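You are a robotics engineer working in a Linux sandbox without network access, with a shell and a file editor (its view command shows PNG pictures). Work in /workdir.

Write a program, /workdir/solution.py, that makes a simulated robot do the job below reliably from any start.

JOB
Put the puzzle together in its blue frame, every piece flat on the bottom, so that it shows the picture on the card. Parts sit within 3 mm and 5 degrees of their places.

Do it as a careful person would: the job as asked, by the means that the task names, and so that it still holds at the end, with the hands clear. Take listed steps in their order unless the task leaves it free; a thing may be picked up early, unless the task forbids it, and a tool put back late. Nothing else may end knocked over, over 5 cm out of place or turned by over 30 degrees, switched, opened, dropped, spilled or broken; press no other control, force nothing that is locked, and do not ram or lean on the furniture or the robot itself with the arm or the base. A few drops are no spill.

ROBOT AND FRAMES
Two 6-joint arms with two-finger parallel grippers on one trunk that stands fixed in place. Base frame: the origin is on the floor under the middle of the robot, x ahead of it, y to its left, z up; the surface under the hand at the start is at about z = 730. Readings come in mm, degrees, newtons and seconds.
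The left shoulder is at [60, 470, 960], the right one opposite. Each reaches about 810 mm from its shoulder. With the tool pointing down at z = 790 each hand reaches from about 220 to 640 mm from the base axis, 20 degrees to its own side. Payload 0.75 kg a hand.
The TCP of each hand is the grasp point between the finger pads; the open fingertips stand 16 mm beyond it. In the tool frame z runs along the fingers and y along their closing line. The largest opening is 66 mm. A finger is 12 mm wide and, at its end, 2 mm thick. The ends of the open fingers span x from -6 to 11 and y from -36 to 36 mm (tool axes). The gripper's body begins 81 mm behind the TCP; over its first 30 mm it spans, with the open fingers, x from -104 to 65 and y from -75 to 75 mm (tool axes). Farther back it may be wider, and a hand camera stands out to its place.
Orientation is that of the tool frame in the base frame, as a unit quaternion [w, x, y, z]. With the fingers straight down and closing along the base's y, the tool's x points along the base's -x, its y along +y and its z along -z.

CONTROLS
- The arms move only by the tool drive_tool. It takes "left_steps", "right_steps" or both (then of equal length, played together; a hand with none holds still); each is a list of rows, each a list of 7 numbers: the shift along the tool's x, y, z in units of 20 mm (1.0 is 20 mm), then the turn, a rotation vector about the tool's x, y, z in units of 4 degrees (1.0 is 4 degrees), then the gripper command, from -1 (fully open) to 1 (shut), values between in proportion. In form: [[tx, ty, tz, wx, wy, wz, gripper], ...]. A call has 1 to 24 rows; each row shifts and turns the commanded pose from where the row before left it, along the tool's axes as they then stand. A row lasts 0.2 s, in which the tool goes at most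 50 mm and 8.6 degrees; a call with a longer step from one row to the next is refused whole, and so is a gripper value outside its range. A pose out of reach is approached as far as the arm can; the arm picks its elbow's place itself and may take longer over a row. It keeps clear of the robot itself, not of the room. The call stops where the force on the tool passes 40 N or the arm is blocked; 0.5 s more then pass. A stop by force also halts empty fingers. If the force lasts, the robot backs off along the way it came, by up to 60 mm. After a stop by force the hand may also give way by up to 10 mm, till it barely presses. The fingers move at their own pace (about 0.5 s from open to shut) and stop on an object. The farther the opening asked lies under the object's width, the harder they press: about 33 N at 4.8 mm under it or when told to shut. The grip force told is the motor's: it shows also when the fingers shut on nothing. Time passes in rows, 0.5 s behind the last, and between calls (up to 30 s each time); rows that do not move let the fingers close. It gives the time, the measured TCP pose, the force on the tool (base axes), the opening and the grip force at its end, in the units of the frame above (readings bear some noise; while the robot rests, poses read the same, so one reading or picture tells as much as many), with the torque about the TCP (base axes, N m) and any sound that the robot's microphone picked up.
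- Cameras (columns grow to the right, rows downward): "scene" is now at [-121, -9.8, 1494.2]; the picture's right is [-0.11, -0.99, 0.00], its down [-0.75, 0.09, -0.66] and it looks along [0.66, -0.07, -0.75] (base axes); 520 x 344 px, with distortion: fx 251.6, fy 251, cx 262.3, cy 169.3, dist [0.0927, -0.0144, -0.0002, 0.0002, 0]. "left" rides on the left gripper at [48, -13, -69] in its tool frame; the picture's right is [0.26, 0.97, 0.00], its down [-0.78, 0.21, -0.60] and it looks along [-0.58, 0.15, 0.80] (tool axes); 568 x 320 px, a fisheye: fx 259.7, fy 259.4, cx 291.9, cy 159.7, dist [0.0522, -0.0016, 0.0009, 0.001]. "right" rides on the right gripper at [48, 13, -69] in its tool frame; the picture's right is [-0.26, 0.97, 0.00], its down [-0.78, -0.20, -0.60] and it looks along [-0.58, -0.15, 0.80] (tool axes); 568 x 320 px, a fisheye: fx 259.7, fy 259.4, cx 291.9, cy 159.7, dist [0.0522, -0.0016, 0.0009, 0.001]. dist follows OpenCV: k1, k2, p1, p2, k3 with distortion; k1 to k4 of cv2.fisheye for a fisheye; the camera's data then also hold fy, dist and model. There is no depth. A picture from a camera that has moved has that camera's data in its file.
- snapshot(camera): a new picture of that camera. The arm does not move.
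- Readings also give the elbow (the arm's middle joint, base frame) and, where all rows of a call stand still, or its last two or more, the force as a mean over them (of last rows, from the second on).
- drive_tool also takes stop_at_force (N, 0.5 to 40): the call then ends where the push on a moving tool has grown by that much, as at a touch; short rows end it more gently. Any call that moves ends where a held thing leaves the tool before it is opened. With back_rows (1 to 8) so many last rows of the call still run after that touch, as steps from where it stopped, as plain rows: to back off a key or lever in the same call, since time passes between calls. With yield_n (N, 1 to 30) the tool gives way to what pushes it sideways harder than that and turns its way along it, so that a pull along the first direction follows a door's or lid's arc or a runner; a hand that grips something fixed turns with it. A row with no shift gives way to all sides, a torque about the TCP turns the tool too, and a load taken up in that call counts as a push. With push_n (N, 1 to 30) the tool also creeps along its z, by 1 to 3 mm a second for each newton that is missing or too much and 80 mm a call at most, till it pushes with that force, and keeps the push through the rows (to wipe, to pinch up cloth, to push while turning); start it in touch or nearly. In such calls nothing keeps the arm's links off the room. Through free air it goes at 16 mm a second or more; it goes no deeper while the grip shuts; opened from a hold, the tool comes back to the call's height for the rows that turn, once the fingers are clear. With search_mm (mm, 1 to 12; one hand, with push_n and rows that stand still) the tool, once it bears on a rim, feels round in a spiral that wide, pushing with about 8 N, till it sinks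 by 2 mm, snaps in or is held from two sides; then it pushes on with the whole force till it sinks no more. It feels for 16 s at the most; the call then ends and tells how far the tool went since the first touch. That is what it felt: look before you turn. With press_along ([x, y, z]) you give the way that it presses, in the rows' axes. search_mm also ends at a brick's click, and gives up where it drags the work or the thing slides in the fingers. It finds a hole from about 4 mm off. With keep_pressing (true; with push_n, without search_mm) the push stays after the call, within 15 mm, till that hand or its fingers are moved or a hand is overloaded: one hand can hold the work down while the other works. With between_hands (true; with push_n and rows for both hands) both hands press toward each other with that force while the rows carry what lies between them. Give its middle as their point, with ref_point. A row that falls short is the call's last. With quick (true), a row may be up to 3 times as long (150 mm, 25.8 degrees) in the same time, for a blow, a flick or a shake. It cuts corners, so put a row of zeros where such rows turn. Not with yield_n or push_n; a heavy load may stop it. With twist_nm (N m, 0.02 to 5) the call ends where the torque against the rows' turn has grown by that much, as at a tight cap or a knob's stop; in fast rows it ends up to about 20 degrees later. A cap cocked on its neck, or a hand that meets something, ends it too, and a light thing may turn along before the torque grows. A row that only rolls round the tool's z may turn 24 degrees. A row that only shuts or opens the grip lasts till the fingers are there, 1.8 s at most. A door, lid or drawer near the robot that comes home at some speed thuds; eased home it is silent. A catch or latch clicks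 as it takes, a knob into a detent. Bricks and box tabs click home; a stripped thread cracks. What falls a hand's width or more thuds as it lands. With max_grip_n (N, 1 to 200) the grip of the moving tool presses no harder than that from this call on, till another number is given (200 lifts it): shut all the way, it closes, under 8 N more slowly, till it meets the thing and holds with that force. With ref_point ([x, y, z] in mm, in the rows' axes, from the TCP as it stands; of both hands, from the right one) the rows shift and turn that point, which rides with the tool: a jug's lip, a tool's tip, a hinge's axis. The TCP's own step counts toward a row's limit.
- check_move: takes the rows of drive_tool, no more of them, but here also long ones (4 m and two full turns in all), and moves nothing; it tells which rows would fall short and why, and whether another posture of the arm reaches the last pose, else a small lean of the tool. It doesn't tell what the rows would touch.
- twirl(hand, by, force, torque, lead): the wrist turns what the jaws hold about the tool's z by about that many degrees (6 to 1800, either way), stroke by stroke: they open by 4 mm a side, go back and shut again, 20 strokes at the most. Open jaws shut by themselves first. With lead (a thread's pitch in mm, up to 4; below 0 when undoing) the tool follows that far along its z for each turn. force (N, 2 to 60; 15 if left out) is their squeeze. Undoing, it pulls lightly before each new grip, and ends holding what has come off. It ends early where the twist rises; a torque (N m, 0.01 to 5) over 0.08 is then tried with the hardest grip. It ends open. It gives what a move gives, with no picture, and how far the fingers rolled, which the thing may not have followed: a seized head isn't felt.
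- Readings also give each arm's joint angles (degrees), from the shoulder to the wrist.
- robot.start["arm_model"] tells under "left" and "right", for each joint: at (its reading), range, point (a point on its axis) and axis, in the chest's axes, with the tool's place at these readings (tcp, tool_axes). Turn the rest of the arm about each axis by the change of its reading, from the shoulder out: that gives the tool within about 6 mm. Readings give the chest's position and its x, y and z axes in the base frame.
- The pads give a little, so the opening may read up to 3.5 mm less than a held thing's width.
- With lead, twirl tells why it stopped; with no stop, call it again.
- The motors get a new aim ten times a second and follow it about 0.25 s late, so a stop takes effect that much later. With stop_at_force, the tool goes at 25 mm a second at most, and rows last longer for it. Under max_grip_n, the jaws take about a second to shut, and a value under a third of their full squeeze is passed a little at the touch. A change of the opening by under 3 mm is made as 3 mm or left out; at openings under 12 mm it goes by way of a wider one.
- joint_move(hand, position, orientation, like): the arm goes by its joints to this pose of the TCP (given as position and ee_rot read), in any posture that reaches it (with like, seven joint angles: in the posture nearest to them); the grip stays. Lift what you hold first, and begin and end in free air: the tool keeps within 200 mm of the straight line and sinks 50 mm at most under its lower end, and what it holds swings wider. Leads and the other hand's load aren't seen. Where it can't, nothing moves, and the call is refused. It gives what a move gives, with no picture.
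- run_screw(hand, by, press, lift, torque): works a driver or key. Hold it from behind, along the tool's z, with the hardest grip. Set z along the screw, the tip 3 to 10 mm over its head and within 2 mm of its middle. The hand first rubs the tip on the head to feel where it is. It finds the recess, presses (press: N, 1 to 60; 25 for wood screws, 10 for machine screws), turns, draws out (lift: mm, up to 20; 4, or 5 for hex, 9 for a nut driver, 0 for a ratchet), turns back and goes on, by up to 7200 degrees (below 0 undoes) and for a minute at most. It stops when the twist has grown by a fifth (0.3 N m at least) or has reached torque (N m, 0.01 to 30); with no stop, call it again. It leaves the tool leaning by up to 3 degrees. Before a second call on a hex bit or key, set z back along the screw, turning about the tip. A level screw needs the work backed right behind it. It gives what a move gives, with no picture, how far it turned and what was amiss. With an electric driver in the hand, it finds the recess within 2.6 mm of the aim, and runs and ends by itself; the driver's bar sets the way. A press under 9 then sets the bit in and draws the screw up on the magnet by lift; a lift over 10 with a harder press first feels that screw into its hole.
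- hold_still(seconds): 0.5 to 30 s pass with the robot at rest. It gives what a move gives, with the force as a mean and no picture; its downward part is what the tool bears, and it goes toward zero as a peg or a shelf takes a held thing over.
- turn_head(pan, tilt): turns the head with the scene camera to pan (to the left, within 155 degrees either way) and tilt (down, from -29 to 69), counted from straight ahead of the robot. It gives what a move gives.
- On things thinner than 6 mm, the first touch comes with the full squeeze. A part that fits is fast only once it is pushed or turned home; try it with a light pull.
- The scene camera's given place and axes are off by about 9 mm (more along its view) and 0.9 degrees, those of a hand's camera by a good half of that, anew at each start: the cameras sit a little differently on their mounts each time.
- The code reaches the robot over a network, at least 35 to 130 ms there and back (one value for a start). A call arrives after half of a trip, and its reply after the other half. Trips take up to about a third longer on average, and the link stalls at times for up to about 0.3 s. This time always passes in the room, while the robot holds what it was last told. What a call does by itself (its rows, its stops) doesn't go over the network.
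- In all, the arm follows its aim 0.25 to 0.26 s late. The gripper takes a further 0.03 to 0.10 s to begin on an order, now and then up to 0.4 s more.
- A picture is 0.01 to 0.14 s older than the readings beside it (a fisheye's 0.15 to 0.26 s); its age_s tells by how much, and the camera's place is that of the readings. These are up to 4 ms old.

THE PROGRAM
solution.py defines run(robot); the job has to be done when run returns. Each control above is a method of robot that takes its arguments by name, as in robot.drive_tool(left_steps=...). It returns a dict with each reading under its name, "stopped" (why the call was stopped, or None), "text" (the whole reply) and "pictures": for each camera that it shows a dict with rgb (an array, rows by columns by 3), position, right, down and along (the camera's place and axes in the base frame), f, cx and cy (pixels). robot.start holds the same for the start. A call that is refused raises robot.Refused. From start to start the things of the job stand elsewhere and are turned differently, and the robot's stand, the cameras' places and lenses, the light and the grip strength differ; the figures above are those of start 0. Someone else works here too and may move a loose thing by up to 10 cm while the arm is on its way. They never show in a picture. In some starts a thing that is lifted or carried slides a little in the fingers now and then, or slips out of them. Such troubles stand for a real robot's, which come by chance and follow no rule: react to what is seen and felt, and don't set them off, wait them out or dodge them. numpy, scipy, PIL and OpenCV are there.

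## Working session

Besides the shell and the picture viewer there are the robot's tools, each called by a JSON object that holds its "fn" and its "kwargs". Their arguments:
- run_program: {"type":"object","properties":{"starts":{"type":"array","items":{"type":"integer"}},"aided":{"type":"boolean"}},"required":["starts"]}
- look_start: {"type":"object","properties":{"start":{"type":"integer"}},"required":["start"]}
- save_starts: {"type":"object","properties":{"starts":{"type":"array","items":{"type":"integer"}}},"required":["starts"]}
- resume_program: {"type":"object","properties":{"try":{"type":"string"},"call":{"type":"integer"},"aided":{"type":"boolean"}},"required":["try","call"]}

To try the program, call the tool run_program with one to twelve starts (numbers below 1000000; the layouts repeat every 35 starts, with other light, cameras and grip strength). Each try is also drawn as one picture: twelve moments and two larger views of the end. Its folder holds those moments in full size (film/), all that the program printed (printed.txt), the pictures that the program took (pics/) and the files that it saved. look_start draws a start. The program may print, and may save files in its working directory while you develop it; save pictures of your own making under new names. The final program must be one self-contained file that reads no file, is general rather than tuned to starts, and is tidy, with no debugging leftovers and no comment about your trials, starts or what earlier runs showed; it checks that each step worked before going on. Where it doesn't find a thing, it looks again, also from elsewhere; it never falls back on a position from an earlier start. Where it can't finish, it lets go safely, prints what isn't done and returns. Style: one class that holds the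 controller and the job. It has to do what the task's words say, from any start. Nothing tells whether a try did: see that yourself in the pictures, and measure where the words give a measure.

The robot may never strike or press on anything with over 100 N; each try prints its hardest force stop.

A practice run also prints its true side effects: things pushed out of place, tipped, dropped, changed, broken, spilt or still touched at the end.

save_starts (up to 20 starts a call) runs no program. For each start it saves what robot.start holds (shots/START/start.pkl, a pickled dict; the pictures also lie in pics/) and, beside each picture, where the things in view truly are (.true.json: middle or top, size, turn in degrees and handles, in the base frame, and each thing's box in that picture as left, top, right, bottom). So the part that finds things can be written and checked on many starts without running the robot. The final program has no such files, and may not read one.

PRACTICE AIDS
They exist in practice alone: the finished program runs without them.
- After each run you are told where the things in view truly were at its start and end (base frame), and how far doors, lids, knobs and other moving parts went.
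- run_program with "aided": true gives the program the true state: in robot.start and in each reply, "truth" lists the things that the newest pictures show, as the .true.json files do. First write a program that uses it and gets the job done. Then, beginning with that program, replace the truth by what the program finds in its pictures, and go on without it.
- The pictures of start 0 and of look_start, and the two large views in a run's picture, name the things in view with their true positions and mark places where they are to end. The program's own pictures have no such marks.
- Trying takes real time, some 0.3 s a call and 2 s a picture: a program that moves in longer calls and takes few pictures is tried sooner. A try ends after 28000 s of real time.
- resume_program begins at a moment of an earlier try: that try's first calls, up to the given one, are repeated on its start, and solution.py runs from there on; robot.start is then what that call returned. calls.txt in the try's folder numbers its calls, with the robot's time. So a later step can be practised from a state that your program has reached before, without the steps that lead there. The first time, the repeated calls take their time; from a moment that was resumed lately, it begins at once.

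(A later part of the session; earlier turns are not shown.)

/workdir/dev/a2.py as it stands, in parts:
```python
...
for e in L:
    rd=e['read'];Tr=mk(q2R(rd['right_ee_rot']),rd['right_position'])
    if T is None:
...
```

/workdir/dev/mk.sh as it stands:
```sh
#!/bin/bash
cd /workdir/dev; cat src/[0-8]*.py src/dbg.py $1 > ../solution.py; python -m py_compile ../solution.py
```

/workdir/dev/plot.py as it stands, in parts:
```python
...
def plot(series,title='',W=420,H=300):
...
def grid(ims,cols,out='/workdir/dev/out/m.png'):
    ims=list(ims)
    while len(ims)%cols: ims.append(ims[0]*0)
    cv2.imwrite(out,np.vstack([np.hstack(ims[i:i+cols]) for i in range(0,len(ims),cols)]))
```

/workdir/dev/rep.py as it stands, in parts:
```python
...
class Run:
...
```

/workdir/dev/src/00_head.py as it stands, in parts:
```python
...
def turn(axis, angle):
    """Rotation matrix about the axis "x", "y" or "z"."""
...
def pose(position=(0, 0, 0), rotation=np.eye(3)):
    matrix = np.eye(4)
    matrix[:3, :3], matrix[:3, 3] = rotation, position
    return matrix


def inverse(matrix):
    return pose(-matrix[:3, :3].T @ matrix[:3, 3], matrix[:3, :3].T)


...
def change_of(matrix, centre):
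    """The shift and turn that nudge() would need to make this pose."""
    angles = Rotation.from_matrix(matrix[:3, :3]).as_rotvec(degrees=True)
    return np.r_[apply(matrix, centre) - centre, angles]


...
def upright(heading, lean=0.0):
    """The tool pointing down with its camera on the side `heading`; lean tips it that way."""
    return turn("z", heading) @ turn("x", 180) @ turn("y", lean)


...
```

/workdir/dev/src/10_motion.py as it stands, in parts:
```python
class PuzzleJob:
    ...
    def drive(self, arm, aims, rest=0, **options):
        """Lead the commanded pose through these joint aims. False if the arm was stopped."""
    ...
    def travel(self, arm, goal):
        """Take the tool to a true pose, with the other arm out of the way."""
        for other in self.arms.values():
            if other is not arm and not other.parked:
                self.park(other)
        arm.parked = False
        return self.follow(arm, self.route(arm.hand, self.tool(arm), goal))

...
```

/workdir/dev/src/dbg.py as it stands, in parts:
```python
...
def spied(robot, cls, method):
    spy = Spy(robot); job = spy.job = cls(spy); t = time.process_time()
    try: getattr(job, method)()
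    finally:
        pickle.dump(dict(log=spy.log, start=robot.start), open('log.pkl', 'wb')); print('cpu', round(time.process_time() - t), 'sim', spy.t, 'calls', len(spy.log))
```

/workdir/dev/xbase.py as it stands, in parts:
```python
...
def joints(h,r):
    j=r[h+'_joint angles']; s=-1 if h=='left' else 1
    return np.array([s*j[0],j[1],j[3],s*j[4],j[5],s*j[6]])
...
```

```bash
cd /workdir/dev; cat src/50_hands.py src/dbg.py e2.py rep.py; cat ../runs/015_start0/printed.txt | cut -c1-200 | head -90
```

```text
    # ---- Picking up ----

    def sight_piece(self, arm, piece, search):
        """Fit a loose piece in a new view, searching round its last place if asked. The fit, or None."""
        view, known = self.look(arm), self.loose[piece]
        centre = self.centre_of(piece)
        fit = self.fit_piece(view, piece, known.pose, coarse=False)
        if search or fit.support < 0.55:
            known.quality = 0
            fit = self.note_pieces(view, centre[:2], (140, 140)).get(piece, fit)
        if fit.support < 0.5:
            self.loose.pop(piece, None)
            return None
        self.loose[piece] = SimpleNamespace(pose=fit.pose, quality=1.0 + 0.3 * fit.support, doubt=0.0)
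        return fit

    def pick(self, arm, piece, grip):
        """Take a piece by a planned grip and lift it. False, with an empty hand, if that failed."""
        expected, centre = self.loose[piece].pose, self.models[piece].centre
        self.set_opening(arm, min(grip.width + 13, FULL_OPENING))
        if not self.travel(arm, raised(expected @ grip.tool, 50)):
            return self.give_up(arm, piece, grip)
        fit = self.sight_piece(arm, piece, search=True)
        if not fit:
            return False
        change = change_of(inverse(expected) @ fit.pose, centre)
        if (np.linalg.norm(change[:3]) > 25 or np.linalg.norm(change[3:]) > 12
                or self.reachable(arm.hand, fit.pose @ grip.tool, 1.5) is None):
            return False
        height = 15.0
        for _ in range(8):
            if not self.step(arm, fit.pose @ pose((0, 0, height)) @ grip.tool):
                return self.give_up(arm, piece, grip)
            fit = self.sight_piece(arm, piece, search=False)
            if not fit:
                self.rise(arm, 50)
                return False
            miss = change_of(inverse(fit.pose) @ self.tool(arm) @ inverse(grip.tool), apply(grip.tool, TIP))
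            along, across = abs(miss[:2] @ grip.facing), abs(miss[1::-1] @ grip.facing)
            self.note("pick", height, miss, fit.support)
            if height == 0 and along < 1.5 and across < 2.0 and -0.8 < miss[2] < 0.7:
                break
            if along < 3 and across < 3.5:
                height = 0.0
        else:
            return self.give_up(arm, piece, grip)
        self.set_opening(arm, grip.width - 7)
        arm.held = SimpleNamespace(piece=piece, width=grip.width, pose=inverse(self.tool(arm)) @ fit.pose)
        self.note("shut", arm.opening, grip.width)
        if abs(arm.opening - grip.width + 1) < 3.2:
            self.rise(arm, 45)
            if self.sight_held(arm, self.look(arm)):
                del self.loose[piece]
                return True
        return self.give_up(arm, piece, grip)

    def give_up(self, arm, piece, grip):
        """Let go, get clear, and remember that this grip didn't work."""
        self.failures.append((piece, arm.hand, id(grip)))
        arm.held = None
        self.set_opening(arm, FULL_OPENING)
        self.rise(arm, 45)
        return False

    def rise(self, arm, height):
        tool = self.tool(arm)
        return self.step(arm, raised(tool, min(height, max(830 - tool[2, 3], 0))), pace=15)

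    def sight_held(self, arm, view):
        """Update how the piece lies in the fingers and mask it in the view. False if it is gone."""
        held, model = arm.held, self.models[arm.held.piece]
        if arm.opening < held.width - 4.5:
            return False
        start = self.tool(arm) @ held.pose
        fit = self.fit(view, model.edges, start, (1, 1, 1, 2, 2, 1), (4, 2, 2))
        if fit.support < 0.65:
            fit = max(fit, self.fit_piece(view, held.piece, start), key=lambda each: each.support)
        self.note("held", change_of(inverse(start) @ fit.pose, model.centre), fit.support)
        if fit.support < 0.4:
            return False
        held.pose = inverse(self.tool(arm)) @ fit.pose
        prism = apply(fit.pose, np.r_[model.outline, model.outline - (0, 0, THICKNESS)])
        pixels = project(view, prism).reshape(2, -1, 2)
        for part in np.linspace(0, 1, 7):
            self.hide(view, pixels[0] + part * (pixels[1] - pixels[0]))
        return True

    # ---- Putting in ----

    def sight_puzzle(self, view, near):
        """Update the frame's pose and the pieces in it from a close view. False if it isn't seen."""
        freedom, reaches = ((0.6, 0.6, 0.6, 0.2, 0.2, 0.2), (3, 2, 2)) if near else (
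            (4, 4, 3, 0.8, 0.8, 1), (14, 9, 5, 3, 2))
        fit = self.fit(view, self.landmarks(), self.frame, freedom, reaches)
        if near and fit.support < 0.4:
            return self.sight_puzzle(view, False)
        self.note("frame", change_of(inverse(self.frame) @ fit.pose, np.zeros(3)), fit.support, fit.count)
        if fit.support < 0.3:
            return False
        self.frame = fit.pose
        for piece, place in self.placed.items():
            own = self.fit(view, self.models[piece].edges, self.frame @ place,
                           (0.5, 0.5, 0.02, 0.02, 0.02, 0.6), (3, 2))
            if own.count > 20:
                x, y, _, _, _, yaw = change_of(inverse(self.frame) @ own.pose, self.models[piece].centre)
                self.placed[piece] = nudge((x, y, 0, 0, 0, yaw), self.models[piece].centre)
        return True

    def contacts(self, piece):
        """Where a piece must clear the rim or a neighbour: points, directions, and how far these
        stand out of their places along those directions."""
        sides, rows = piece_sides(piece), []
        for index, (normal, distance, joint) in enumerate(sides):
            if joint and joint[2] not in self.placed:
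                continue
            place = self.placed[joint[2]] if joint else np.eye(4)
            spots = [(normal * distance + sides[other][0] * sides[other][1], normal)
                     for other in (index - 1, index - 3)]
            if joint:
                head = joint[0] + joint[1] * KNOB_REACH * normal
                spots += [(head, normal), (head, normal[::-1]), (head, normal[::-1])]
            for point, direction in spots:
                point, direction = np.r_[point, 0], np.r_[direction, 0]
                rows.append((point, direction, (apply(place, point) - point) @ direction, bool(joint)))
        return [np.array(column) for column in zip(*rows)] if rows else None

    def seat(self, piece, rim_weight):
        """The pose in the frame that leaves the piece most room on all sides."""
        centre, contacts = self.models[piece].centre, self.contacts(piece)
        if not contacts:
            return np.eye(4)
        points, directions, shifts, joints = contacts
        slopes = np.c_[directions[:, :2], np.radians(np.cross(points - centre, directions)[:, 2])]
        weights = np.where(joints, 1.0, rim_weight)
        x, y, yaw = np.linalg.solve(slopes.T @ (slopes * weights[:, None]) + 0.3 * np.eye(3),
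                                    slopes.T @ (shifts * weights))
        return nudge((x, y, 0, 0, 0, yaw), centre)

    def held_in_frame(self, arm):
        return inverse(self.frame) @ self.tool(arm) @ arm.held.pose

    def steer(self, arm, seat, height, pace=6.0):
        """Step the held piece to a height over a pose in the frame, and look. False if it is lost."""
        self.step(arm, self.frame @ raised(seat, height) @ inverse(arm.held.pose), pace)
        view = self.look(arm)
        return self.sight_held(arm, view) and self.sight_puzzle(view, near=True)

    def misfit(self, arm, seat):
        """How far the held piece's underside is off a pose sideways, and its least and most height."""
        outline = self.models[arm.held.piece].outline - (0, 0, THICKNESS)
        offsets = apply(self.held_in_frame(arm), outline) - apply(seat, outline)
        self.note("misfit", change_of(inverse(seat) @ self.held_in_frame(arm), self.models[arm.held.piece].centre - (0, 0, THICKNESS)))
        return np.linalg.norm(offsets[:, :2], axis=1).max(), offsets[:, 2].min(), offsets[:, 2].max()

    def insert(self, arm):
        """Lower the held piece into its place as far as the fingers allow. False if that failed."""
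        piece = arm.held.piece
        if not self.travel(arm, self.frame @ pose((0, 0, 42)) @ inverse(arm.held.pose)):
            return False
        view = self.look(arm)
        if not (self.sight_held(arm, view) and self.sight_puzzle(view, near=False)):
            return False
        crowded = any(joint and joint[2] in self.placed for _, _, joint in piece_sides(piece))
        entry = THICKNESS + (0 if crowded else RIM_Z)
        if not self.steer(arm, self.seat(piece, 0.3), entry + 7, pace=12):
            return False
        for _ in range(6):
            for attempt in range(8):
                if not self.steer(arm, self.seat(piece, 0.3), entry + 2.5):
                    return False
                aside, lowest, highest = self.misfit(arm, self.seat(piece, 0.3))
                if aside < 0.45 + 0.04 * attempt and highest < entry + 5:
                    break
            if not self.steer(arm, self.seat(piece, 0.3), entry - 3):
                return False
            aside, lowest, highest = self.misfit(arm, self.seat(piece, 0.3))
            self.note("ENTER", aside, lowest - entry, highest - entry)
            if highest < entry - 0.8:
                break
        else:
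            return False
        for _ in range(4):
            ends = apply(inverse(arm.held.pose), grid((-2, 8), (-25, 25), [16]))
            floor = 0.8 - ends[:, 2].min()
            if not self.steer(arm, np.eye(4), floor):
                return False
            aside, lowest, highest = self.misfit(arm, np.eye(4))
            self.note("LOWER", aside, lowest, highest, floor)
            if highest < floor + 1.2 and aside < 1.0:
                break
        return True

    def release(self, arm):
        """Open the fingers a little, rise, and note where the piece now lies."""
        held, arm.held = arm.held, None
        self.loose[held.piece] = SimpleNamespace(pose=self.tool(arm) @ held.pose, quality=0.0, doubt=9.0)
        self.set_opening(arm, min(held.width + 9, FULL_OPENING))
        self.rise(arm, 35)

    def put_down(self, arm, rest):
        """Set the held piece down at a resting pose. False if it was lost on the way."""
        if not self.travel(arm, raised(rest, 35) @ inverse(arm.held.pose)):
            return False
        if not self.sight_held(arm, self.look(arm)):
            return False
        for height in (5.0, 0.0):
            self.step(arm, raised(rest, height) @ inverse(arm.held.pose))
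        return True

    def note(self, *values):
        print(self.robot.t, *[round(float(v), 2) if isinstance(v, (float, np.floating)) else v for v in values])


import pickle, time
np.set_printoptions(precision=2, suppress=True, linewidth=200)
class Spy:
    def __init__(s, robot): s.r = robot; s.log = []; s.start = robot.start; s.Refused = robot.Refused; s.job = None; s.tag = ''; s.t = 0
    def __getattr__(s, name):
        def call(**kw):
            rep = getattr(s.r, name)(**kw); s.t = rep.get('time_s', s.t)
            e = dict(name=name, kw=kw, tag=s.tag, t=s.t, rep={k: v for k, v in rep.items() if k != 'pictures'})
            if name == 'snapshot':
                shot = dict(rep['pictures'][kw['camera']]); shot['rgb'] = None; e['shot'] = shot; e['n'] = sum(x['name'] == 'snapshot' for x in s.log)
                j = s.job
                e['state'] = pickle.loads(pickle.dumps(dict(arms=j.arms, frame=j.frame, card=j.card, loose=j.loose, placed=j.placed)))
            if name == 'drive_tool' and (rep['stopped'] or 'short' in rep['text']): print('STOP', s.tag, rep['stopped'], rep['text'][:300].replace('\n', '|'))
            s.log.append(e); return rep
        return call
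def spied(robot, cls, method):
    spy = Spy(robot); job = spy.job = cls(spy); t = time.process_time()
    try: getattr(job, method)()
    finally:
        pickle.dump(dict(log=spy.log, start=robot.start), open('log.pkl', 'wb')); print('cpu', round(time.process_time() - t), 'sim', spy.t, 'calls', len(spy.log))
class T(PuzzleJob):
    def go(s):
        views = s.calibrate()
        for v in views:
            s.refresh(v)
            if s.card is None: s.card = s.find_card(v)
        for v in views: s.note_pieces(v, s.frame[:2, 3], (300, 500))
        s.survey(PIECES)
        print('frame', s.frame[:3, 3], 'card', s.card is not None, {i: round(k.quality, 2) for i, k in s.loose.items()})
        for k in range(N):
            p = s.next_move()
            if not p: break
            piece, (arm, grip, rest) = p
            s.robot.tag = f'pick{piece}'
            print('== piece', piece, arm.hand, grip.facing, np.degrees(np.arccos(-grip.tool[2, 2])).round(), rest is not None, 'call', len(s.robot.log))
            if not s.pick(arm, piece, grip): continue
            s.robot.tag = f'put{piece}'
            ok = s.insert(arm) if rest is None else s.put_down(arm, rest)
            s.release(arm)
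            if rest is None:
                v = s.look(arm); s.sight_puzzle(v, False)
                f = s.fit_piece(v, piece, s.frame)
                c = change_of(inverse(s.frame) @ f.pose, s.models[piece].centre); print('RESULT', ok, c, f.support)
                if abs(c[2]) > 3: break
                del s.loose[piece]; s.placed[piece] = nudge(c * (1, 1, 0, 0, 0, 1), s.models[piece].centre)
N = 2
def run(robot): spied(robot, T, 'go')
import glob, pickle, time, json, sys
for f in sorted(glob.glob('/workdir/dev/src/[0-8]*.py')): SRC = globals().get('SRC', '') + open(f).read()
exec(SRC)
np.set_printoptions(precision=2, suppress=True, linewidth=200)
SIZES=[(60,47),(53,61),(74,47),(50,61),(46,79),(80,52),(47,79),(64,52),(60,48),(53,62),(74,48),(50,62)]
class Run:
    def __init__(s, name):
        s.dir = glob.glob(f'/workdir/runs/{name}*')[0]; d = pickle.load(open(s.dir + '/log.pkl', 'rb')); s.log = d['log']
        s.job = PuzzleJob(SimpleNamespace(start=d['start'])); s.snaps = [e for e in s.log if e['name'] == 'snapshot']
        s.files = sorted(f for f in glob.glob(s.dir + '/pics/*.png') if not f.split('/')[-1].startswith('000'))
        s.num = int(s.dir.split('start')[-1])
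    def state(s, n):
        for k, v in pickle.loads(pickle.dumps(s.snaps[n]['state'])).items(): setattr(s.job, k, v)
    def view(s, n, final=False):
        e = s.snaps[n]; s.state(n); h = e['kw']['camera']
        if final:
            st = s.snaps[-1]['state']; s.job.frame = st['frame']; s.job.arms[h].offsets = st['arms'][h].offsets; s.job.arms[h].mount = st['arms'][h].mount
        shot = dict(e['shot']); shot['rgb'] = cv2.imread(s.files[n])[:, :, ::-1]
        return s.job.make_view(s.job.arms[h], shot)
    def truth(s):
        out = {}
        for f in glob.glob(f'/workdir/shots/{s.num % 35}/pics/*.true.json'):
            for t in json.load(open(f))['things']:
                if t['name'] == 'puzzle piece': out[SIZES.index(tuple(map(int, t['size'][:2])))] = t
                else: out[t['name']] = t
        return out
def canvas(v, k=1.4, mask=False):
    im = np.clip(v.rgb[:, :, ::-1], 0, 255).astype(np.uint8)
    if mask: im[v.free == 0] = im[v.free == 0] * 0.6 + (0, 0, 80)
    return cv2.resize(im, None, fx=k, fy=k, interpolation=cv2.INTER_CUBIC)
def dots(im, v, P, col=(0, 255, 0), r=0):
    k = im.shape[1] / 568
    for u in project(v, P):
        if np.isfinite(u).all() and abs(u).max() < 2000: cv2.circle(im, tuple(np.round((u + .5) * k - .5).astype(int).tolist()), r, col, -1)
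def text(im, t, p=(5, 18), col=(0, 0, 255)): cv2.putText(im, t, tuple(map(int, p)), 0, .55, col, 2)
def sheet(ims, cols):
    ims = list(ims)
    while len(ims) % cols: ims.append(ims[0] * 0)
    cv2.imwrite('/workdir/dev/out/m.png', np.vstack([np.hstack(ims[i:i + cols]) for i in range(0, len(ims), cols)]))
def yaw_of(T): return np.degrees(np.arctan2(T[1, 0], T[0, 0]))
def bbc(m): return (m.outline.min(0) + m.outline.max(0)) / 2
frame [ 428.26 -222.16  757.01] card True {1: np.float64(1.18), 7: np.float64(1.12), 8: np.float64(1.09), 2: np.float64(1.14), 11: np.float64(1.23), 4: np.float64(1.25), 9: np.float64(1.19), 0: np.flo
== piece 8 right [1. 0.] 10.0 False call 30
60.0 pick 15.0 [ 0.62  1.16 14.36 -0.16  0.52 -0.24] 0.97
61.2 pick 0.0 [ 0.53  0.06  0.2  -0.09 -0.02  0.37] 0.97
63.1 shut 47.0 48.2
64.7 held [ 0.02  0.56 -0.25  0.3  -0.24  0.31] 0.96
68.0 held [ 0.02  0.    0.07  0.11 -0.1   0.02] 0.97
68.0 frame [-0.52  0.29  0.76 -0.1   0.17  0.09] 0.61 77
69.2 held [ 0.02 -0.01  0.05  0.07  0.24  0.01] 0.98
69.2 frame [-0.03 -0.1  -0.01 -0.03  0.02 -0.06] 0.72 91
70.7 held [ 0.01 -0.01  0.03 -0.   -0.03 -0.  ] 0.97
70.7 frame [-0.12  0.01  0.19 -0.    0.03  0.03] 0.65 82
70.7 misfit [-1.77  0.69 13.12  0.17  0.17  0.23]
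71.6 held [ 0.    0.    0.   -0.03 -0.01 -0.01] 0.97
71.6 frame [ 0.82  0.13 -0.28 -0.09 -0.09 -0.1 ] 0.64 81
71.6 misfit [-0.49  0.78 12.51  0.09  0.09  0.06]
72.4 held [ 0.   -0.    0.01  0.01 -0.    0.  ] 0.97
72.4 frame [-0.74 -0.23  0.17  0.07  0.07  0.11] 0.66 83
72.4 misfit [ 1.54 -0.11 11.11 -0.14 -0.14 -0.05]
73.3 held [ 0.    0.   -0.01 -0.02  0.02  0.  ] 0.96
73.3 frame [-0.2   0.06  0.06  0.03  0.02  0.  ] 0.65 82
73.3 misfit [ 0.94 -0.58 11.09 -0.2  -0.13  0.03]
74.2 held [-0.    0.   -0.    0.05 -0.01 -0.  ] 0.97
74.2 frame [ 0.06  0.07 -0.04 -0.02 -0.01 -0.06] 0.66 83
74.2 misfit [-1.16  0.24 13.06  0.05  0.03  0.09]
75.1 held [-0.    0.    0.   -0.02 -0.01 -0.  ] 0.96
75.1 frame [ 0.09  0.09 -0.09  0.01 -0.03  0.01] 0.64 81
75.1 misfit [-1.09  0.18 12.19  0.07  0.14  0.26]
75.9 held [-0.   -0.    0.   -0.02 -0.01 -0.  ] 0.95
75.9 frame [-0.03 -0.14  0.04 -0.02  0.03 -0.04] 0.65 82
75.9 misfit [ 1.17 -1.41 10.14  0.01 -0.21 -0.59]
76.9 held [ 0.   -0.   -0.    0.01  0.01  0.01] 0.95
76.9 frame [ 0.21 -0.03  0.28 -0.02 -0.01  0.13] 0.67 85
76.9 misfit [ 1.14 -1.25 11.68 -0.46 -0.28  0.2 ]
77.8 held [ 0.    0.   -0.    0.01  0.   -0.02] 0.95
77.8 frame [-0.49  0.49 -0.3   0.16 -0.03 -0.06] 0.65 82
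77.8 misfit [-0.21  1.04 11.6   0.26  0.24 -0.23]
77.8 ENTER 1.18 1.4 1.81
78.6 held [-0.   -0.   -0.01  0.01  0.    0.01] 0.97
78.6 frame [ 0.09 -0.21  0.04 -0.04 -0.01  0.05] 0.65 82
78.6 misfit [-1.14  0.87 13.22  0.15 -0.    0.51]
79.5 held [ 0.    0.   -0.    0.    0.02 -0.  ] 0.96
79.5 frame [ 0.51 -0.4  -0.73 -0.1  -0.09 -0.15] 0.65 82
79.5 misfit [-1.31 -0.06 11.9   0.    0.45 -0.16]
80.4 held [ 0.    0.    0.01 -0.03 -0.02 -0.  ] 0.95
80.4 frame [-0.11 -0.01  0.76 -0.05  0.11  0.07] 0.66 83
80.4 misfit [ 1.48 -0.39 11.5  -0.15 -0.33 -0.18]
81.2 held [ 0.   -0.    0.01  0.01 -0.02  0.  ] 0.95
81.2 frame [-0.25  0.21 -0.06  0.05 -0.01 -0.02] 0.66 83
81.2 misfit [-0.15 -0.31 11.22 -0.05 -0.02  0.11]
82.2 held [ 0.01 -0.    0.01  0.   -0.   -0.02] 0.96
82.2 frame [ 0.44 -0.4  -1.02 -0.03 -0.16 -0.04] 0.61 77
82.2 misfit [-0.02 -0.93  8.37 -0.18  0.14  0.06]
82.2 ENTER 0.95 -1.77 -1.5
83.1 held [ 0.   -0.    0.01 -0.   -0.02  0.  ] 0.96
83.1 frame [-1.34  1.01  0.89  0.16  0.16  0.03] 0.55 70
83.1 misfit [ 0.21  0.16  7.86  0.08  0.03 -0.11]
83.1 LOWER 0.33 7.82 7.91 7.12
85.6 frame [ 0.96  0.16 -0.05 -0.08  0.02  0.07] 0.98 129
RESULT True [-0.53  0.44  3.    0.55  0.1   0.13] 0.9831223628691983
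cpu 6 sim 85.6 calls 77
```

```bash
cd /workdir/dev; cat > f1.py <<'E'
from rep import *
R=Run('015')
prev=None
for e in R.log:
    if e['name']=='snapshot' and e['t']>59:
        a=e['state']['arms']['right']
        if prev is not None:
            print(e['t'], 'daim',a.aim-prev.aim,'dj',a.joints-prev.joints,'lead',a.aim-a.joints)
        prev=a
for e in R.log:
    if e['name']=='drive_tool' and e['t']>69:
        print(e['t'], np.array(e['kw']['right_steps'])[:,:6].sum(0)*[20,20,20,4,4,4], len(e['kw']['right_steps']), e['rep']['right_position'], e['rep']['right_ft_force'])
E
python f1.py
```

```text
61.2 daim [ 0.51  1.83  0.8  -1.69 -2.89  1.72] dj [ 0.04  1.79  0.68 -1.38 -2.73  0.96] lead [-0.07  0.18  0.54 -1.73 -0.47  1.31]
64.7 daim [-0.17 -7.71 -1.47  2.8   7.36 -3.38] dj [ 0.04 -6.48 -0.32  2.25  6.44 -2.71] lead [-0.28 -1.05 -0.61 -1.18  0.46  0.64]
68.0 daim [ 39.51  30.55 -53.78   6.17  36.46  65.17] dj [ 39.5   29.15 -54.13   5.27  37.11  65.45] lead [-0.28  0.35 -0.26 -0.27 -0.19  0.36]
69.2 daim [-0.88  2.01  0.44 -0.64 -3.06  0.26] dj [-0.94  2.   -0.08 -0.3  -2.76  0.33] lead [-0.21  0.35  0.27 -0.61 -0.49  0.29]
70.7 daim [ 0.78  0.65 -0.9   0.2  -0.23 -0.2 ] dj [ 0.54  0.69 -0.37  0.02 -0.29 -0.09] lead [ 0.04  0.31 -0.25 -0.42 -0.42  0.18]
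71.6 daim [-0.44 -1.28  1.11  0.02  0.2   0.24] dj [-0.19  0.07  0.1  -0.03  0.05  0.07] lead [-0.2  -1.04  0.76 -0.38 -0.28  0.35]
72.4 daim [ 0.17 -0.09  0.19 -0.03  0.05 -0.2 ] dj [-0.   -0.08  0.4  -0.02 -0.09  0.02] lead [-0.03 -1.05  0.55 -0.39 -0.13  0.13]
73.3 daim [ 0.27 -0.08 -0.95 -0.02 -0.09  0.02] dj [ 0.09  0.03 -0.08  0.01  0.05 -0.  ] lead [ 0.16 -1.16 -0.32 -0.42 -0.27  0.15]
74.2 daim [ 0.04 -0.11 -0.09  0.01  0.05 -0.  ] dj [ 0.09  0.06 -0.54  0.03  0.25  0.05] lead [ 0.11 -1.33  0.13 -0.44 -0.48  0.11]
75.1 daim [-0.38 -0.1   1.12  0.03 -0.56  0.05] dj [-0.02 -0.03  0.27 -0.01 -0.35 -0.15] lead [-0.25 -1.4   0.98 -0.39 -0.69  0.3 ]
75.9 daim [-0.06 -0.06  0.07 -0.01  0.56  0.59] dj [-0.03 -0.09  0.64 -0.09 -0.17  0.93] lead [-0.29 -1.37  0.41 -0.31  0.04 -0.04]
76.9 daim [-0.05  0.56 -1.32  0.21  0.69 -1.12] dj [-0.07  0.12 -0.59  0.16  0.78 -1.15] lead [-0.27 -0.92 -0.31 -0.26 -0.05 -0.01]
77.8 daim [ 0.35  1.09  0.99 -0.49 -1.45  0.8 ] dj [ 0.   -0.06  0.12 -0.16 -0.96  0.67] lead [ 0.08  0.23  0.56 -0.59 -0.54  0.13]
78.6 daim [ 0.07 -0.6  -0.96  0.2   0.88 -0.62] dj [ 0.17  0.08 -0.46 -0.15  0.59 -0.64] lead [-0.02 -0.44  0.06 -0.25 -0.24  0.15]
79.5 daim [-0.43 -0.62  1.15  0.55 -0.49  0.78] dj [-0.16 -0.01  0.45  0.49 -0.4   0.52] lead [-0.29 -1.06  0.76 -0.19 -0.33  0.4 ]
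80.4 daim [ 0.37  1.23 -0.93 -0.75  0.78 -0.2 ] dj [-0.02  0.02 -0.06 -0.39  0.59  0.  ] lead [ 0.11  0.15 -0.1  -0.55 -0.14  0.2 ]
81.2 daim [ 0.03 -1.34  0.83  0.54 -0.64 -0.37] dj [ 0.07  0.03 -0.04  0.13 -0.34 -0.2 ] lead [ 0.07 -1.23  0.77 -0.14 -0.45  0.03]
82.2 daim [-0.33  1.61  0.05 -0.2  -0.49  0.56] dj [-0.03  0.26  0.34  0.1  -0.47  0.07] lead [-0.23  0.13  0.48 -0.44 -0.47  0.52]
83.1 daim [ 0.36  0.25 -1.03 -0.33 -0.05  0.18] dj [ 0.03  0.14 -0.44 -0.2  -0.04  0.25] lead [ 0.1   0.24 -0.11 -0.57 -0.48  0.44]
85.6 daim [-0.16 -4.38 -0.87  0.54  4.42 -0.97] dj [-0.02 -2.65 -0.73 -0.06  4.04 -0.34] lead [-0.04 -1.49 -0.25  0.04 -0.1  -0.18]
69.2 [ 2.47 -8.89 21.94  0.69 -0.06  0.73] 3 [483.4, -153.7, 787.1] [-0.1, -1.5, 3.5]
70.7 [-8.68  2.57  0.89  0.32 -0.46 -0.89] 3 [481.1, -149.1, 782.3] [-10.2, -8.3, 2.8]
71.6 [ 5.88 -0.45 -6.17 -0.09  0.01  0.69] 1 [481.5, -151.2, 781.2] [8.6, 7.2, -2.5]
72.4 [-0.46  1.66 -0.04 -0.07  0.13 -0.39] 1 [480.3, -152.3, 780.1] [7.0, 6.4, -3.4]
73.3 [-4.97 -2.44 -5.8   0.86 -0.75 -0.16] 1 [479.9, -151.5, 780.2] [-0.1, -0.3, -3.7]
74.2 [-0.58 -0.17 -1.54  0.11 -0.11 -0.02] 1 [480.8, -149.6, 782.1] [-1.4, -2.7, -3.2]
75.1 [ 4.52  0.62  4.99 -0.41  0.27  0.33] 1 [480.8, -149.8, 781.1] [11.9, 8.7, -3.1]
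75.9 [ 2.02  1.13 -0.16 -0.4   0.41  0.65] 1 [479.1, -151.9, 779.1] [6.3, 6.7, -3.5]
76.9 [-2.08 -2.01 -1.21 -0.1  -0.17 -0.95] 1 [479.3, -151.9, 780.9] [0.6, 2.1, -2.8]
77.8 [-0.98  3.59 14.95 -0.1   0.73  0.12] 1 [481.8, -150.4, 780.6] [-1.4, -1.4, 2.1]
78.6 [ -2.08  -1.97 -10.56   0.38  -0.57  -0.48] 1 [481.4, -149.4, 782.2] [-7.6, -6.9, -1.1]
79.5 [ 3.51  0.69  0.26 -0.47 -0.36  1.31] 1 [480.4, -150.0, 780.0] [9.2, 7.8, -3.1]
80.4 [-0.7   1.39  6.65 -0.2   1.28 -0.81] 1 [480.0, -152.3, 780.4] [-8.4, -6.8, 0.4]
81.2 [-1.44  0.38 -8.57  0.46 -1.17 -0.2 ] 1 [480.3, -150.6, 780.1] [7.7, 6.5, -2.7]
82.2 [ 3.03  0.04 15.76 -0.77  0.92  0.67] 1 [479.4, -151.2, 776.0] [-5.3, -5.5, 1.5]
83.1 [-4.82 -2.17 -3.11  0.87 -0.34 -0.2 ] 1 [481.3, -150.1, 776.7] [-11.5, -8.7, 1.7]
84.2 [0. 0. 0. 0. 0. 0.] 2 [481.7, -149.7, 776.5] [-6.8, -6.1, 2.2]
85.6 [  5.48  -0.84 -45.78   0.28  -0.85  -0.16] 4 [480.0, -152.1, 806.1] [1.7, 1.6, -4.9]
```

```bash
cd /workdir/dev; cat > f2.py <<'E'
from rep import *
R=Run('015')
for e in R.log:
    if e['t']>68 and e['t']<86:
        r=e['rep']
        print(e['name'][:5], r.get('time_s'), r.get('right_position'), r.get('right_joint angles'), e.get('shot',{}).get('age_s'), e.get('shot',{}).get('position'))
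print(R.snaps[-1]['rep'].keys()); print(R.snaps[-1]['rep']['text'])
E
python f2.py
```

```text
drive 69.2 [483.4, -153.7, 787.1] [38.7, 51.9, 0.0, 60.2, -5.4, 74.4, -45.4] None None
snaps None None None 0.172 [ 470.1 -190.7  863. ]
drive 70.7 [481.1, -149.1, 782.3] [39.3, 52.7, 0.0, 59.7, -5.4, 74.2, -45.4] None None
snaps None None None 0.166 [ 468.4 -186.3  857.7]
drive 71.6 [481.5, -151.2, 781.2] [39.1, 52.7, 0.0, 60.0, -5.4, 74.1, -45.4] None None
snaps None None None 0.17 [ 468.7 -188.6  856.7]
drive 72.4 [480.3, -152.3, 780.1] [39.0, 52.7, 0.0, 60.2, -5.4, 74.2, -45.4] None None
snaps None None None 0.154 [ 468.  -189.2  855.8]
drive 73.3 [479.9, -151.5, 780.2] [39.2, 52.7, 0.0, 60.2, -5.4, 74.2, -45.4] None None
snaps None None None 0.168 [ 466.9 -188.   856.1]
drive 74.2 [480.8, -149.6, 782.1] [39.2, 52.7, 0.0, 59.7, -5.4, 74.4, -45.4] None None
snaps None None None 0.172 [ 468.  -186.8  857.9]
drive 75.1 [480.8, -149.8, 781.1] [39.2, 52.7, 0.0, 60.0, -5.4, 74.1, -45.5] None None
snaps None None None 0.162 [ 467.8 -187.4  856.9]
drive 75.9 [479.1, -151.9, 779.1] [39.2, 52.7, 0.0, 60.4, -5.5, 74.0, -44.6] None None
snaps None None None 0.156 [ 466.1 -188.6  855. ]
drive 76.9 [479.3, -151.9, 780.9] [39.2, 52.7, 0.0, 60.1, -5.4, 74.6, -45.6] None None
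snaps None None None 0.18 [ 467.3 -188.5  857.1]
drive 77.8 [481.8, -150.4, 780.6] [39.1, 52.7, 0.0, 60.1, -5.5, 73.8, -45.0] None None
snaps None None None 0.174 [ 468.4 -187.6  856.2]
drive 78.6 [481.4, -149.4, 782.2] [39.3, 52.7, 0.0, 59.7, -5.6, 74.4, -45.6] None None
snaps None None None 0.168 [ 468.5 -186.7  858.2]
drive 79.5 [480.4, -150.0, 780.0] [39.2, 52.7, 0.0, 60.1, -5.2, 74.0, -45.2] None None
snaps None None None 0.182 [ 467.3 -187.6  855.6]
drive 80.4 [480.0, -152.3, 780.4] [39.2, 52.7, 0.0, 60.1, -5.6, 74.4, -45.1] None None
snaps None None None 0.152 [ 467.2 -188.8  856.5]
drive 81.2 [480.3, -150.6, 780.1] [39.2, 52.7, 0.0, 60.1, -5.4, 74.1, -45.3] None None
snaps None None None 0.156 [ 467.6 -187.5  856. ]
drive 82.2 [479.4, -151.2, 776.0] [39.2, 53.1, 0.0, 60.3, -5.3, 73.7, -45.2] None None
snaps None None None 0.17 [ 466.8 -188.1  851.7]
drive 83.1 [481.3, -150.1, 776.7] [39.2, 53.2, 0.0, 59.9, -5.5, 73.7, -45.1] None None
snaps None None None 0.151 [ 468.4 -187.   852.3]
drive 84.2 [481.7, -149.7, 776.5] [39.2, 53.4, 0.0, 59.7, -5.5, 73.7, -45.1] None None
drive 85.6 [480.0, -152.1, 806.1] [39.2, 50.6, 0.0, 59.0, -5.5, 77.8, -45.3] None None
snaps None None None 0.165 [ 467.4 -188.4  882.2]
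dict_keys(['stopped', 'text', 'taken'])
taken
```

```bash
cd /workdir/dev; cat > f2.py <<'E'
from rep import *
R=Run('015')
last=None; M=None
for e in R.log:
    r=e['rep']
    if e['name']=='drive_tool' and 'right_steps' in e['kw']:
        last=pose(r['right_position'],Rotation.from_quat(np.roll(r['right_ee_rot'],-1)).as_matrix()); n=len(e['kw']['right_steps'])
    if e['name']=='snapshot' and e['kw']['camera']=='right' and e['t']>55:
        s=e['shot']; C=pose(s['position'],np.array([s['right'],s['down'],s['along']]).T)
        m=inverse(last)@C
        if M is None: M=m
        print(e['t'],n,change_of(last@m@inverse(M)@inverse(last),last[:3,3]), r['taken'] if not isinstance(r['taken'],dict) else list(r['taken']))
print(R.log[-2]['rep']['text'])
print(R.log[-2]['rep'])
print(R.snaps[-1]['shot'])
E
python f2.py
```

```text
58.5 6 [ 0.01 -0.   -0.    0.    0.   -0.  ] 
60.0 4 [ 0.04 -0.08 -0.37  0.08 -0.01  0.11] 
61.2 3 [ 0.24  0.14 -0.33 -0.04 -0.04  0.1 ] 
64.7 5 [ 0.38  0.04 -0.44 -0.02 -0.05  0.04] 
68.0 13 [ 0.08 -0.11 -0.13  0.   -0.05  0.04] 
69.2 3 [ 0.22  0.1   0.04  0.09 -0.06  0.1 ] 
70.7 3 [ 0.36 -0.05 -0.51  0.03 -0.02 -0.  ] 
71.6 1 [ 0.2  -0.45 -0.52  0.07 -0.03  0.05] 
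72.4 1 [ 0.47 -0.17 -0.47  0.07 -0.01  0.03] 
73.3 1 [-0.37  0.28 -0.26  0.08  0.01  0.11] 
74.2 1 [ 0.09 -0.2  -0.21  0.07 -0.04  0.14] 
75.1 1 [-0.1  -0.52 -0.17  0.05  0.    0.02] 
75.9 1 [ 0.18 -0.27 -0.35  0.03  0.07  0.12] 
76.9 1 [ 0.09  0.02 -0.13  0.06 -0.04  0.14] 
77.8 1 [ 0.16 -0.12 -0.27  0.06  0.02  0.02] 
78.6 1 [-0.06 -0.38 -0.07  0.04  0.04 -0.01] 
79.5 1 [-0.12 -0.43 -0.32  0.03  0.05  0.07] 
80.4 1 [ 0.02 -0.2  -0.27 -0.01 -0.1   0.16] 
81.2 1 [ 0.24  0.05 -0.14  0.12 -0.13  0.1 ] 
82.2 1 [ 0.03 -0.12 -0.48  0.02  0.01  0.05] 
83.1 1 [ 0.3  -0.01 -0.42  0.05  0.02  0.14] 
85.6 4 [ 0.09 -0.21 -0.39  0.03  0.08 -0.04] 
time_s: 85.6
left_position: [431.3, 419.2, 1024.9]
left_ee_rot: [0.021, -0.684, 0.729, -0.026]
left_ft_force: [8.0, -1.5, 0.8]
left_torque: [-0.11, -0.19, 0.04]
left_gripper_width: 65.9
left_finger_force: 0.0
left_joint angles: [7.8, 0.7, 0.0, 96.0, 0.1, 79.4, 94.2]
left_elbow: [123.1, 461.0, 1259.1]
right_position: [480.0, -152.1, 806.1]
right_ee_rot: [-0.067, -0.68, 0.729, -0.043]
right_ft_force: [1.7, 1.6, -4.9]
right_torque: [0.05, -0.18, 0.04]
right_gripper_width: 56.9
right_finger_force: 0.1
right_joint angles: [39.2, 50.6, 0.0, 59.0, -5.5, 77.8, -45.3]
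right_elbow: [268.9, -300.0, 1104.0]
right joints allow a turn about the tool's z of: [220.0, -130.0]
chest position: [0.1, -0.0, 960.1]
chest axes: [[1.0, 0.0, 0.0], [0.0, 1.0, 0.0], [0.0, 0.0, 1.0]]
head pan, tilt: [-6.5, 48.8]
{'stopped': None, 'text': "time_s: 85.6\nleft_position: [431.3, 419.2, 1024.9]\nleft_ee_rot: [0.021, -0.684, 0.729, -0.026]\nleft_ft_force: [8.0, -1.5, 0.8]\nleft_torque: [-0.11, -0.19, 0.04]\nleft_gripper_width: 65.9\nleft_finger_force: 0.0\nleft_joint angles: [7.8, 0.7, 0.0, 96.0, 0.1, 79.4, 94.2]\nleft_elbow: [123.1, 461.0, 1259.1]\nright_position: [480.0, -152.1, 806.1]\nright_ee_rot: [-0.067, -0.68, 0.729, -0.043]\nright_ft_force: [1.7, 1.6, -4.9]\nright_torque: [0.05, -0.18, 0.04]\nright_gripper_width: 56.9\nright_finger_force: 0.1\nright_joint angles: [39.2, 50.6, 0.0, 59.0, -5.5, 77.8, -45.3]\nright_elbow: [268.9, -300.0, 1104.0]\nright joints allow a turn about the tool's z of: [220.0, -130.0]\nchest position: [0.1, -0.0, 960.1]\nchest axes: [[1.0, 0.0, 0.0], [0.0, 1.0, 0.0], [0.0, 0.0, 1.0]]\nhead pan, tilt: [-6.5, 48.8]", 'time_s': 85.6, 'left_position': [431.3, 419.2, 1024.9], 'left_ee_rot': [0.021, -0.684, 0.729, -0.026], 'left_ft_force': [8.0, -1.5, 0.8], 'left_torque': [-0.11, -0.19, 0.04], 'left_gripper_width': 65.9, 'left_finger_force': 0.0, 'left_joint angles': [7.8, 0.7, 0.0, 96.0, 0.1, 79.4, 94.2], 'left_elbow': [123.1, 461.0, 1259.1], 'right_position': [480.0, -152.1, 806.1], 'right_ee_rot': [-0.067, -0.68, 0.729, -0.043], 'right_ft_force': [1.7, 1.6, -4.9], 'right_torque': [0.05, -0.18, 0.04], 'right_gripper_width': 56.9, 'right_finger_force': 0.1, 'right_joint angles': [39.2, 50.6, 0.0, 59.0, -5.5, 77.8, -45.3], 'right_elbow': [268.9, -300.0, 1104.0], "right joints allow a turn about the tool's z of": [220.0, -130.0], 'chest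 position': [0.1, -0.0, 960.1], 'chest axes': [[1.0, 0.0, 0.0], [0.0, 1.0, 0.0], [0.0, 0.0, 1.0]], 'head pan, tilt': [-6.5, 48.8]}
{'position': array([ 467.4, -188.4,  882.2]), 'right': array([-0.95,  0.32, -0.01]), 'down': array([0.28, 0.84, 0.46]), 'along': array([ 0.16,  0.43, -0.89]), 'f': 259.7, 'cx': 291.9, 'cy': 159.7, 'fy': 259.4, 'dist': array([ 0.05, -0.  ,  0.  ,  0.  ]), 'model': 'fisheye', 'age_s': 0.165, 'rgb': None}
```

```bash
cd /workdir/dev; ls ../runs; for f in x3.py x4.py x5.py k1.py; do echo "## $f"; cat $f | cut -c1-220; done
```

```text
002_start1
004_start0
005_start16
006_start16
007_start1
007_start28
008_start0
009_start0
010_start35
011_start35
012_start0
013_start0
014_start1
015_start0
## x3.py
def run(robot):
    x=X(robot); h='right'
    fc=np.array([430,-225,0]); R=DOWN@Ry(10)
    x.move(h,fc+[0,0,830],R,quiet=True)
    p0=fc+[0,0,795.]
    def mv(tag,p,**kw):
        x.move(h,p,R,quiet=True,**kw); x.moves[-1]['tag']=tag
    mv('a',p0)
    for st in (0.02,0.05,0.1,0.41):
        for k in list(range(0,12))+list(range(12,-12,-1))+list(range(-12,1)): mv(st,p0+[0,0.4*k,0],step=st*1.001)
    x.save()
## x4.py
def run(robot):
    s=X(robot)
    for h in ('left','right'):
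        sg=1 if h=='left' else -1
        p=[330,130 if sg>0 else -400,900]
        s.move(h,p,DOWN@Ry(-20))
        for g in (-1,-0.5,0,0.5,1,0.5,-0.5):
            s.g[h]=g
            s.r=robot.drive_tool(**{h+'_steps':[[0,0,0,0,0,0,g]]*3})
            print(h,g,s.r[h+'_gripper_width'],s.r[h+'_finger_force'],s.r['time_s'])
            s.snap(h,('finger',g))
    s.save()
## x5.py
def run(robot):
    s=X(robot)
    s.move('left',[300,450,1000],DOWN,quiet=True)
    h='right'
    def row(p0,R0,p,R): return [*(R0.T@(np.array(p)-p0)/20),*(np.degrees(Rot.from_matrix(R0.T@R).as_rotvec())/4),-1]
    first=True
    for y in (-200,-470):
      for yaw in (0,90,160,-90):
        if y==-470 and yaw==-90: continue
        for z in (760,800):
          out=[]
          for lean in (0,25):
            R=Rz(yaw)@DOWN@Ry(lean);p0,R0=s.cmd[h]
            xs=list(range(300,100,-10))
            rows=[row(p0,R0,[330,y,z],R)]+[row(np.array([a,y,z]),R,[b,y,z],R) for a,b in zip([330]+xs,xs)]
            r=robot.check_move(right_steps=rows)
            if first: print({k:v for k,v in r.items() if k!='pictures'});first=False
            out.append(r['text'][:150].replace('\n',' | '))
          print(y,yaw,z,out)
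## k1.py
import pickle,numpy as np
from scipy.spatial.transform import Rotation as Rot
np.set_printoptions(precision=2,suppress=True,linewidth=200)
st=pickle.load(open('../shots/0/start.pkl','rb')); log=pickle.load(open('../runs/004_start0/log.pkl','rb'))
def q2R(q): return Rot.from_quat([q[1],q[2],q[3],q[0]]).as_matrix()
def fk(m,q):
    T=np.eye(4)
    for i in range(7):
        a=np.array(m['axis'][i]);p=np.array(m['point'][i])
        if not a.any(): continue
        R=Rot.from_rotvec(a/np.linalg.norm(a)*np.radians(q[i]-m['at'][i])).as_matrix()
        M=np.eye(4);M[:3,:3]=R;M[:3,3]=p-R@p;T=T@M
    M=np.eye(4);M[:3,:3]=np.array(m['tool_axes']).T;M[:3,3]=m['tcp']
    return T@M
last=None
for r in log:
    if 'left_position' in r:
        last=r
        for h in ['right','left']:
            T=fk(st['arm_model'][h],r[h+'_joint angles'])
            print(h,T[:3,3]+[0,0,960]-r[h+'_position'],np.degrees(Rot.from_matrix(T[:3,:3]@q2R(r[h+'_ee_rot']).T).as_rotvec()),r[h+'_joint angles'],end=' | ')
        print()
    else:
        for h,p in r['pictures'].items():
            if h=='scene': continue
            R=q2R(last[h+'_ee_rot']); print('   cam',h,R.T@(p['position']-last[h+'_position']),(R.T@p['along']*100),(R.T@p['right']*100),p['age_s'],[k for k in r])
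for s in range(0,35,3):
    st=pickle.load(open(f'../shots/{s}/start.pkl','rb'))
    for h in ['left','right']:
        p=st['pictures'][h];R=q2R(st[h+'_ee_rot'])
        print(s,h,R.T@(p['position']-st[h+'_position']),R.T@p['along']*100,p['f'],p['fy'],p['cx'],p['cy'],p['dist']*100)
```

```bash
cd /workdir/dev; cat > e3.py <<'E'
class T(PuzzleJob):
    def go(s):
        a=s.arms['right']; s.arms['left'].parked=True
        s.card=pose((2000,0,850),turn('z',-90)@turn('x',61))
        s.travel(a,pose((470,-160,840),upright(-90,10)))
        out=[]
        def mv(tag,d,rest=0,n=1):
            s.drive(a,[a.aim+np.array(d)*(k+1)/n for k in range(n)],rest=rest); out.append((tag,s.robot.t,a.aim.copy(),a.joints.copy()))
        E=np.eye(6)
        for j,st in ((2,.1),(0,.05),(1,.15),(4,.1)):
            for sg,n in ((1,15),(-1,30),(1,30),(-1,15)):
                for k in range(n): mv(f'ramp{j}',E[j]*st*sg)
        for sg,n in ((1,15),(-1,30),(1,30),(-1,15)):
            for k in range(n): mv('rest2',E[2]*.1*sg,rest=3)
        for k in range(16):
            mv('rev2',E[2]*1.3*(-1)**k)
            for i in range(2): mv('rev2',E[2]*0)
            for i in range(3): mv('rev2',E[2]*0.02*(-1)**k)
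        for k in range(16):
            mv('slow2',E[2]*1.3*(-1)**k,n=6)
            for i in range(2): mv('slow2',E[2]*0)
            for i in range(3): mv('slow2',E[2]*0.02*(-1)**k)
        pickle.dump(out,open('out.pkl','wb'))
def run(robot): spied(robot, T, 'go')
E
./mk.sh e3.py; cat plot.py
```

```text
import numpy as np,cv2
def plot(series,title='',W=420,H=300):
    im=np.full((H,W,3),255,np.uint8)
    X=np.concatenate([s[0] for s in series]);Y=np.concatenate([s[1] for s in series])
    x0,x1,y0,y1=X.min(),X.max(),Y.min(),Y.max()
    cols=[(200,0,0),(0,0,220),(0,150,0),(160,0,160),(0,140,200),(90,90,90)]
    for (x,y),c in zip(series,cols):
        p=np.stack([45+(np.array(x)-x0)/(x1-x0+1e-9)*(W-55),H-20-(np.array(y)-y0)/(y1-y0+1e-9)*(H-45)],1).astype(int)
        cv2.polylines(im,[p],False,c,1,cv2.LINE_AA)
        for q in p: cv2.circle(im,tuple(map(int,q)),2,c,-1)
    for t,p in [(title,(50,14)),(f'{y1:.2f}',(0,28)),(f'{y0:.2f}',(0,H-20)),(f'{x0:.2f}',(40,H-4)),(f'{x1:.2f}',(W-45,H-4))]: cv2.putText(im,t,p,0,0.42,(0,0,0),1,cv2.LINE_AA)
    return im
def grid(ims,cols,out='/workdir/dev/out/m.png'):
    ims=list(ims)
    while len(ims)%cols: ims.append(ims[0]*0)
    cv2.imwrite(out,np.vstack([np.hstack(ims[i:i+cols]) for i in range(0,len(ims),cols)]))
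```

{"fn": "run_program", "kwargs": {"starts": [0]}}

```text
start 0: the program ran to its end; ended at 578 s after 643 calls; force stops 0; side effects: none; picture: runs/016_start0/film.png
truly, at the start (base frame, mm): puzzle piece middle [315.0, 137.0, 747.0], turned -67.0 degrees; puzzle piece middle [325.0, -30.0, 747.0], turned 104.0 degrees; puzzle piece middle [458.0, -497.0, 747.0], turned -57.0 degrees; puzzle piece middle [556.0, -19.0, 747.0], turned 111.0 degrees; puzzle piece middle [569.0, -600.0, 746.0], turned -85.0 degrees; puzzle piece middle [327.0, -506.0, 747.0], turned -90.0 degrees; puzzle piece middle [629.0, 133.0, 743.0], turned -177.0 degrees; puzzle piece middle [414.0, -635.0, 738.0], turned -105.0 degrees; puzzle piece middle [499.0, 127.0, 747.0], turned 86.0 degrees; puzzle piece middle [416.0, 51.0, 747.0], turned -14.0 degrees; puzzle piece middle [605.0, -378.0, 746.0], turned -10.0 degrees; puzzle piece middle [340.0, -427.0, 747.0], turned -103.0 degrees; puzzle frame middle [430.0, -225.0, 745.0], turned -90.0 degrees; cream project board middle [430.0, -225.0, 737.0], turned -90.0 degrees
truly, at the end (base frame, mm): puzzle piece middle [315.0, 137.0, 747.0], turned -67.0 degrees; puzzle piece middle [325.0, -30.0, 747.0], turned 104.0 degrees; puzzle piece middle [458.0, -497.0, 747.0], turned -57.0 degrees; puzzle piece middle [556.0, -19.0, 747.0], turned 111.0 degrees; puzzle piece middle [569.0, -600.0, 746.0], turned -85.0 degrees; puzzle piece middle [327.0, -506.0, 747.0], turned -90.0 degrees; puzzle piece middle [629.0, 133.0, 743.0], turned -177.0 degrees; puzzle piece middle [414.0, -635.0, 738.0], turned -105.0 degrees; puzzle piece middle [499.0, 127.0, 747.0], turned 86.0 degrees; puzzle piece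 middle [416.0, 51.0, 747.0], turned -14.0 degrees; puzzle piece middle [605.0, -378.0, 746.0], turned -10.0 degrees; puzzle piece middle [340.0, -427.0, 747.0], turned -103.0 degrees; puzzle frame middle [430.0, -225.0, 745.0], turned -90.0 degrees; cream project board middle [430.0, -225.0, 737.0], turned -90.0 degrees; harbour picture card middle [755.0, -338.0, 841.0], turned -99.0 degrees
cpu 1 sim 578.3 calls 643
```

```bash
cd /workdir/dev; cat > f3.py <<'E'
import pickle,numpy as np
from plot import *
o=pickle.load(open('../runs/016_start0/out.pkl','rb'))
ims=[]
for tag in ('ramp2','ramp0','ramp1','ramp4','rest2','rev2','slow2'):
    j=int(tag[-1]); r=[x for x in o if x[0]==tag]
    A=np.array([x[2] for x in r]);J=np.array([x[3] for x in r]); n=np.arange(len(r))
    ims.append(plot([(n,A[:,j]-J[0,j]),(n,J[:,j]-J[0,j])],tag,W=560,H=260))
    if tag in('ramp2','ramp0'): ims.append(plot([(n,J[:,k]-J[0,k]) for k in range(6) if k!=j],tag+' others',W=560,H=260))
grid(ims,3)
E
rm -f out/m.png; python f3.py
```

```text
(no output)
```

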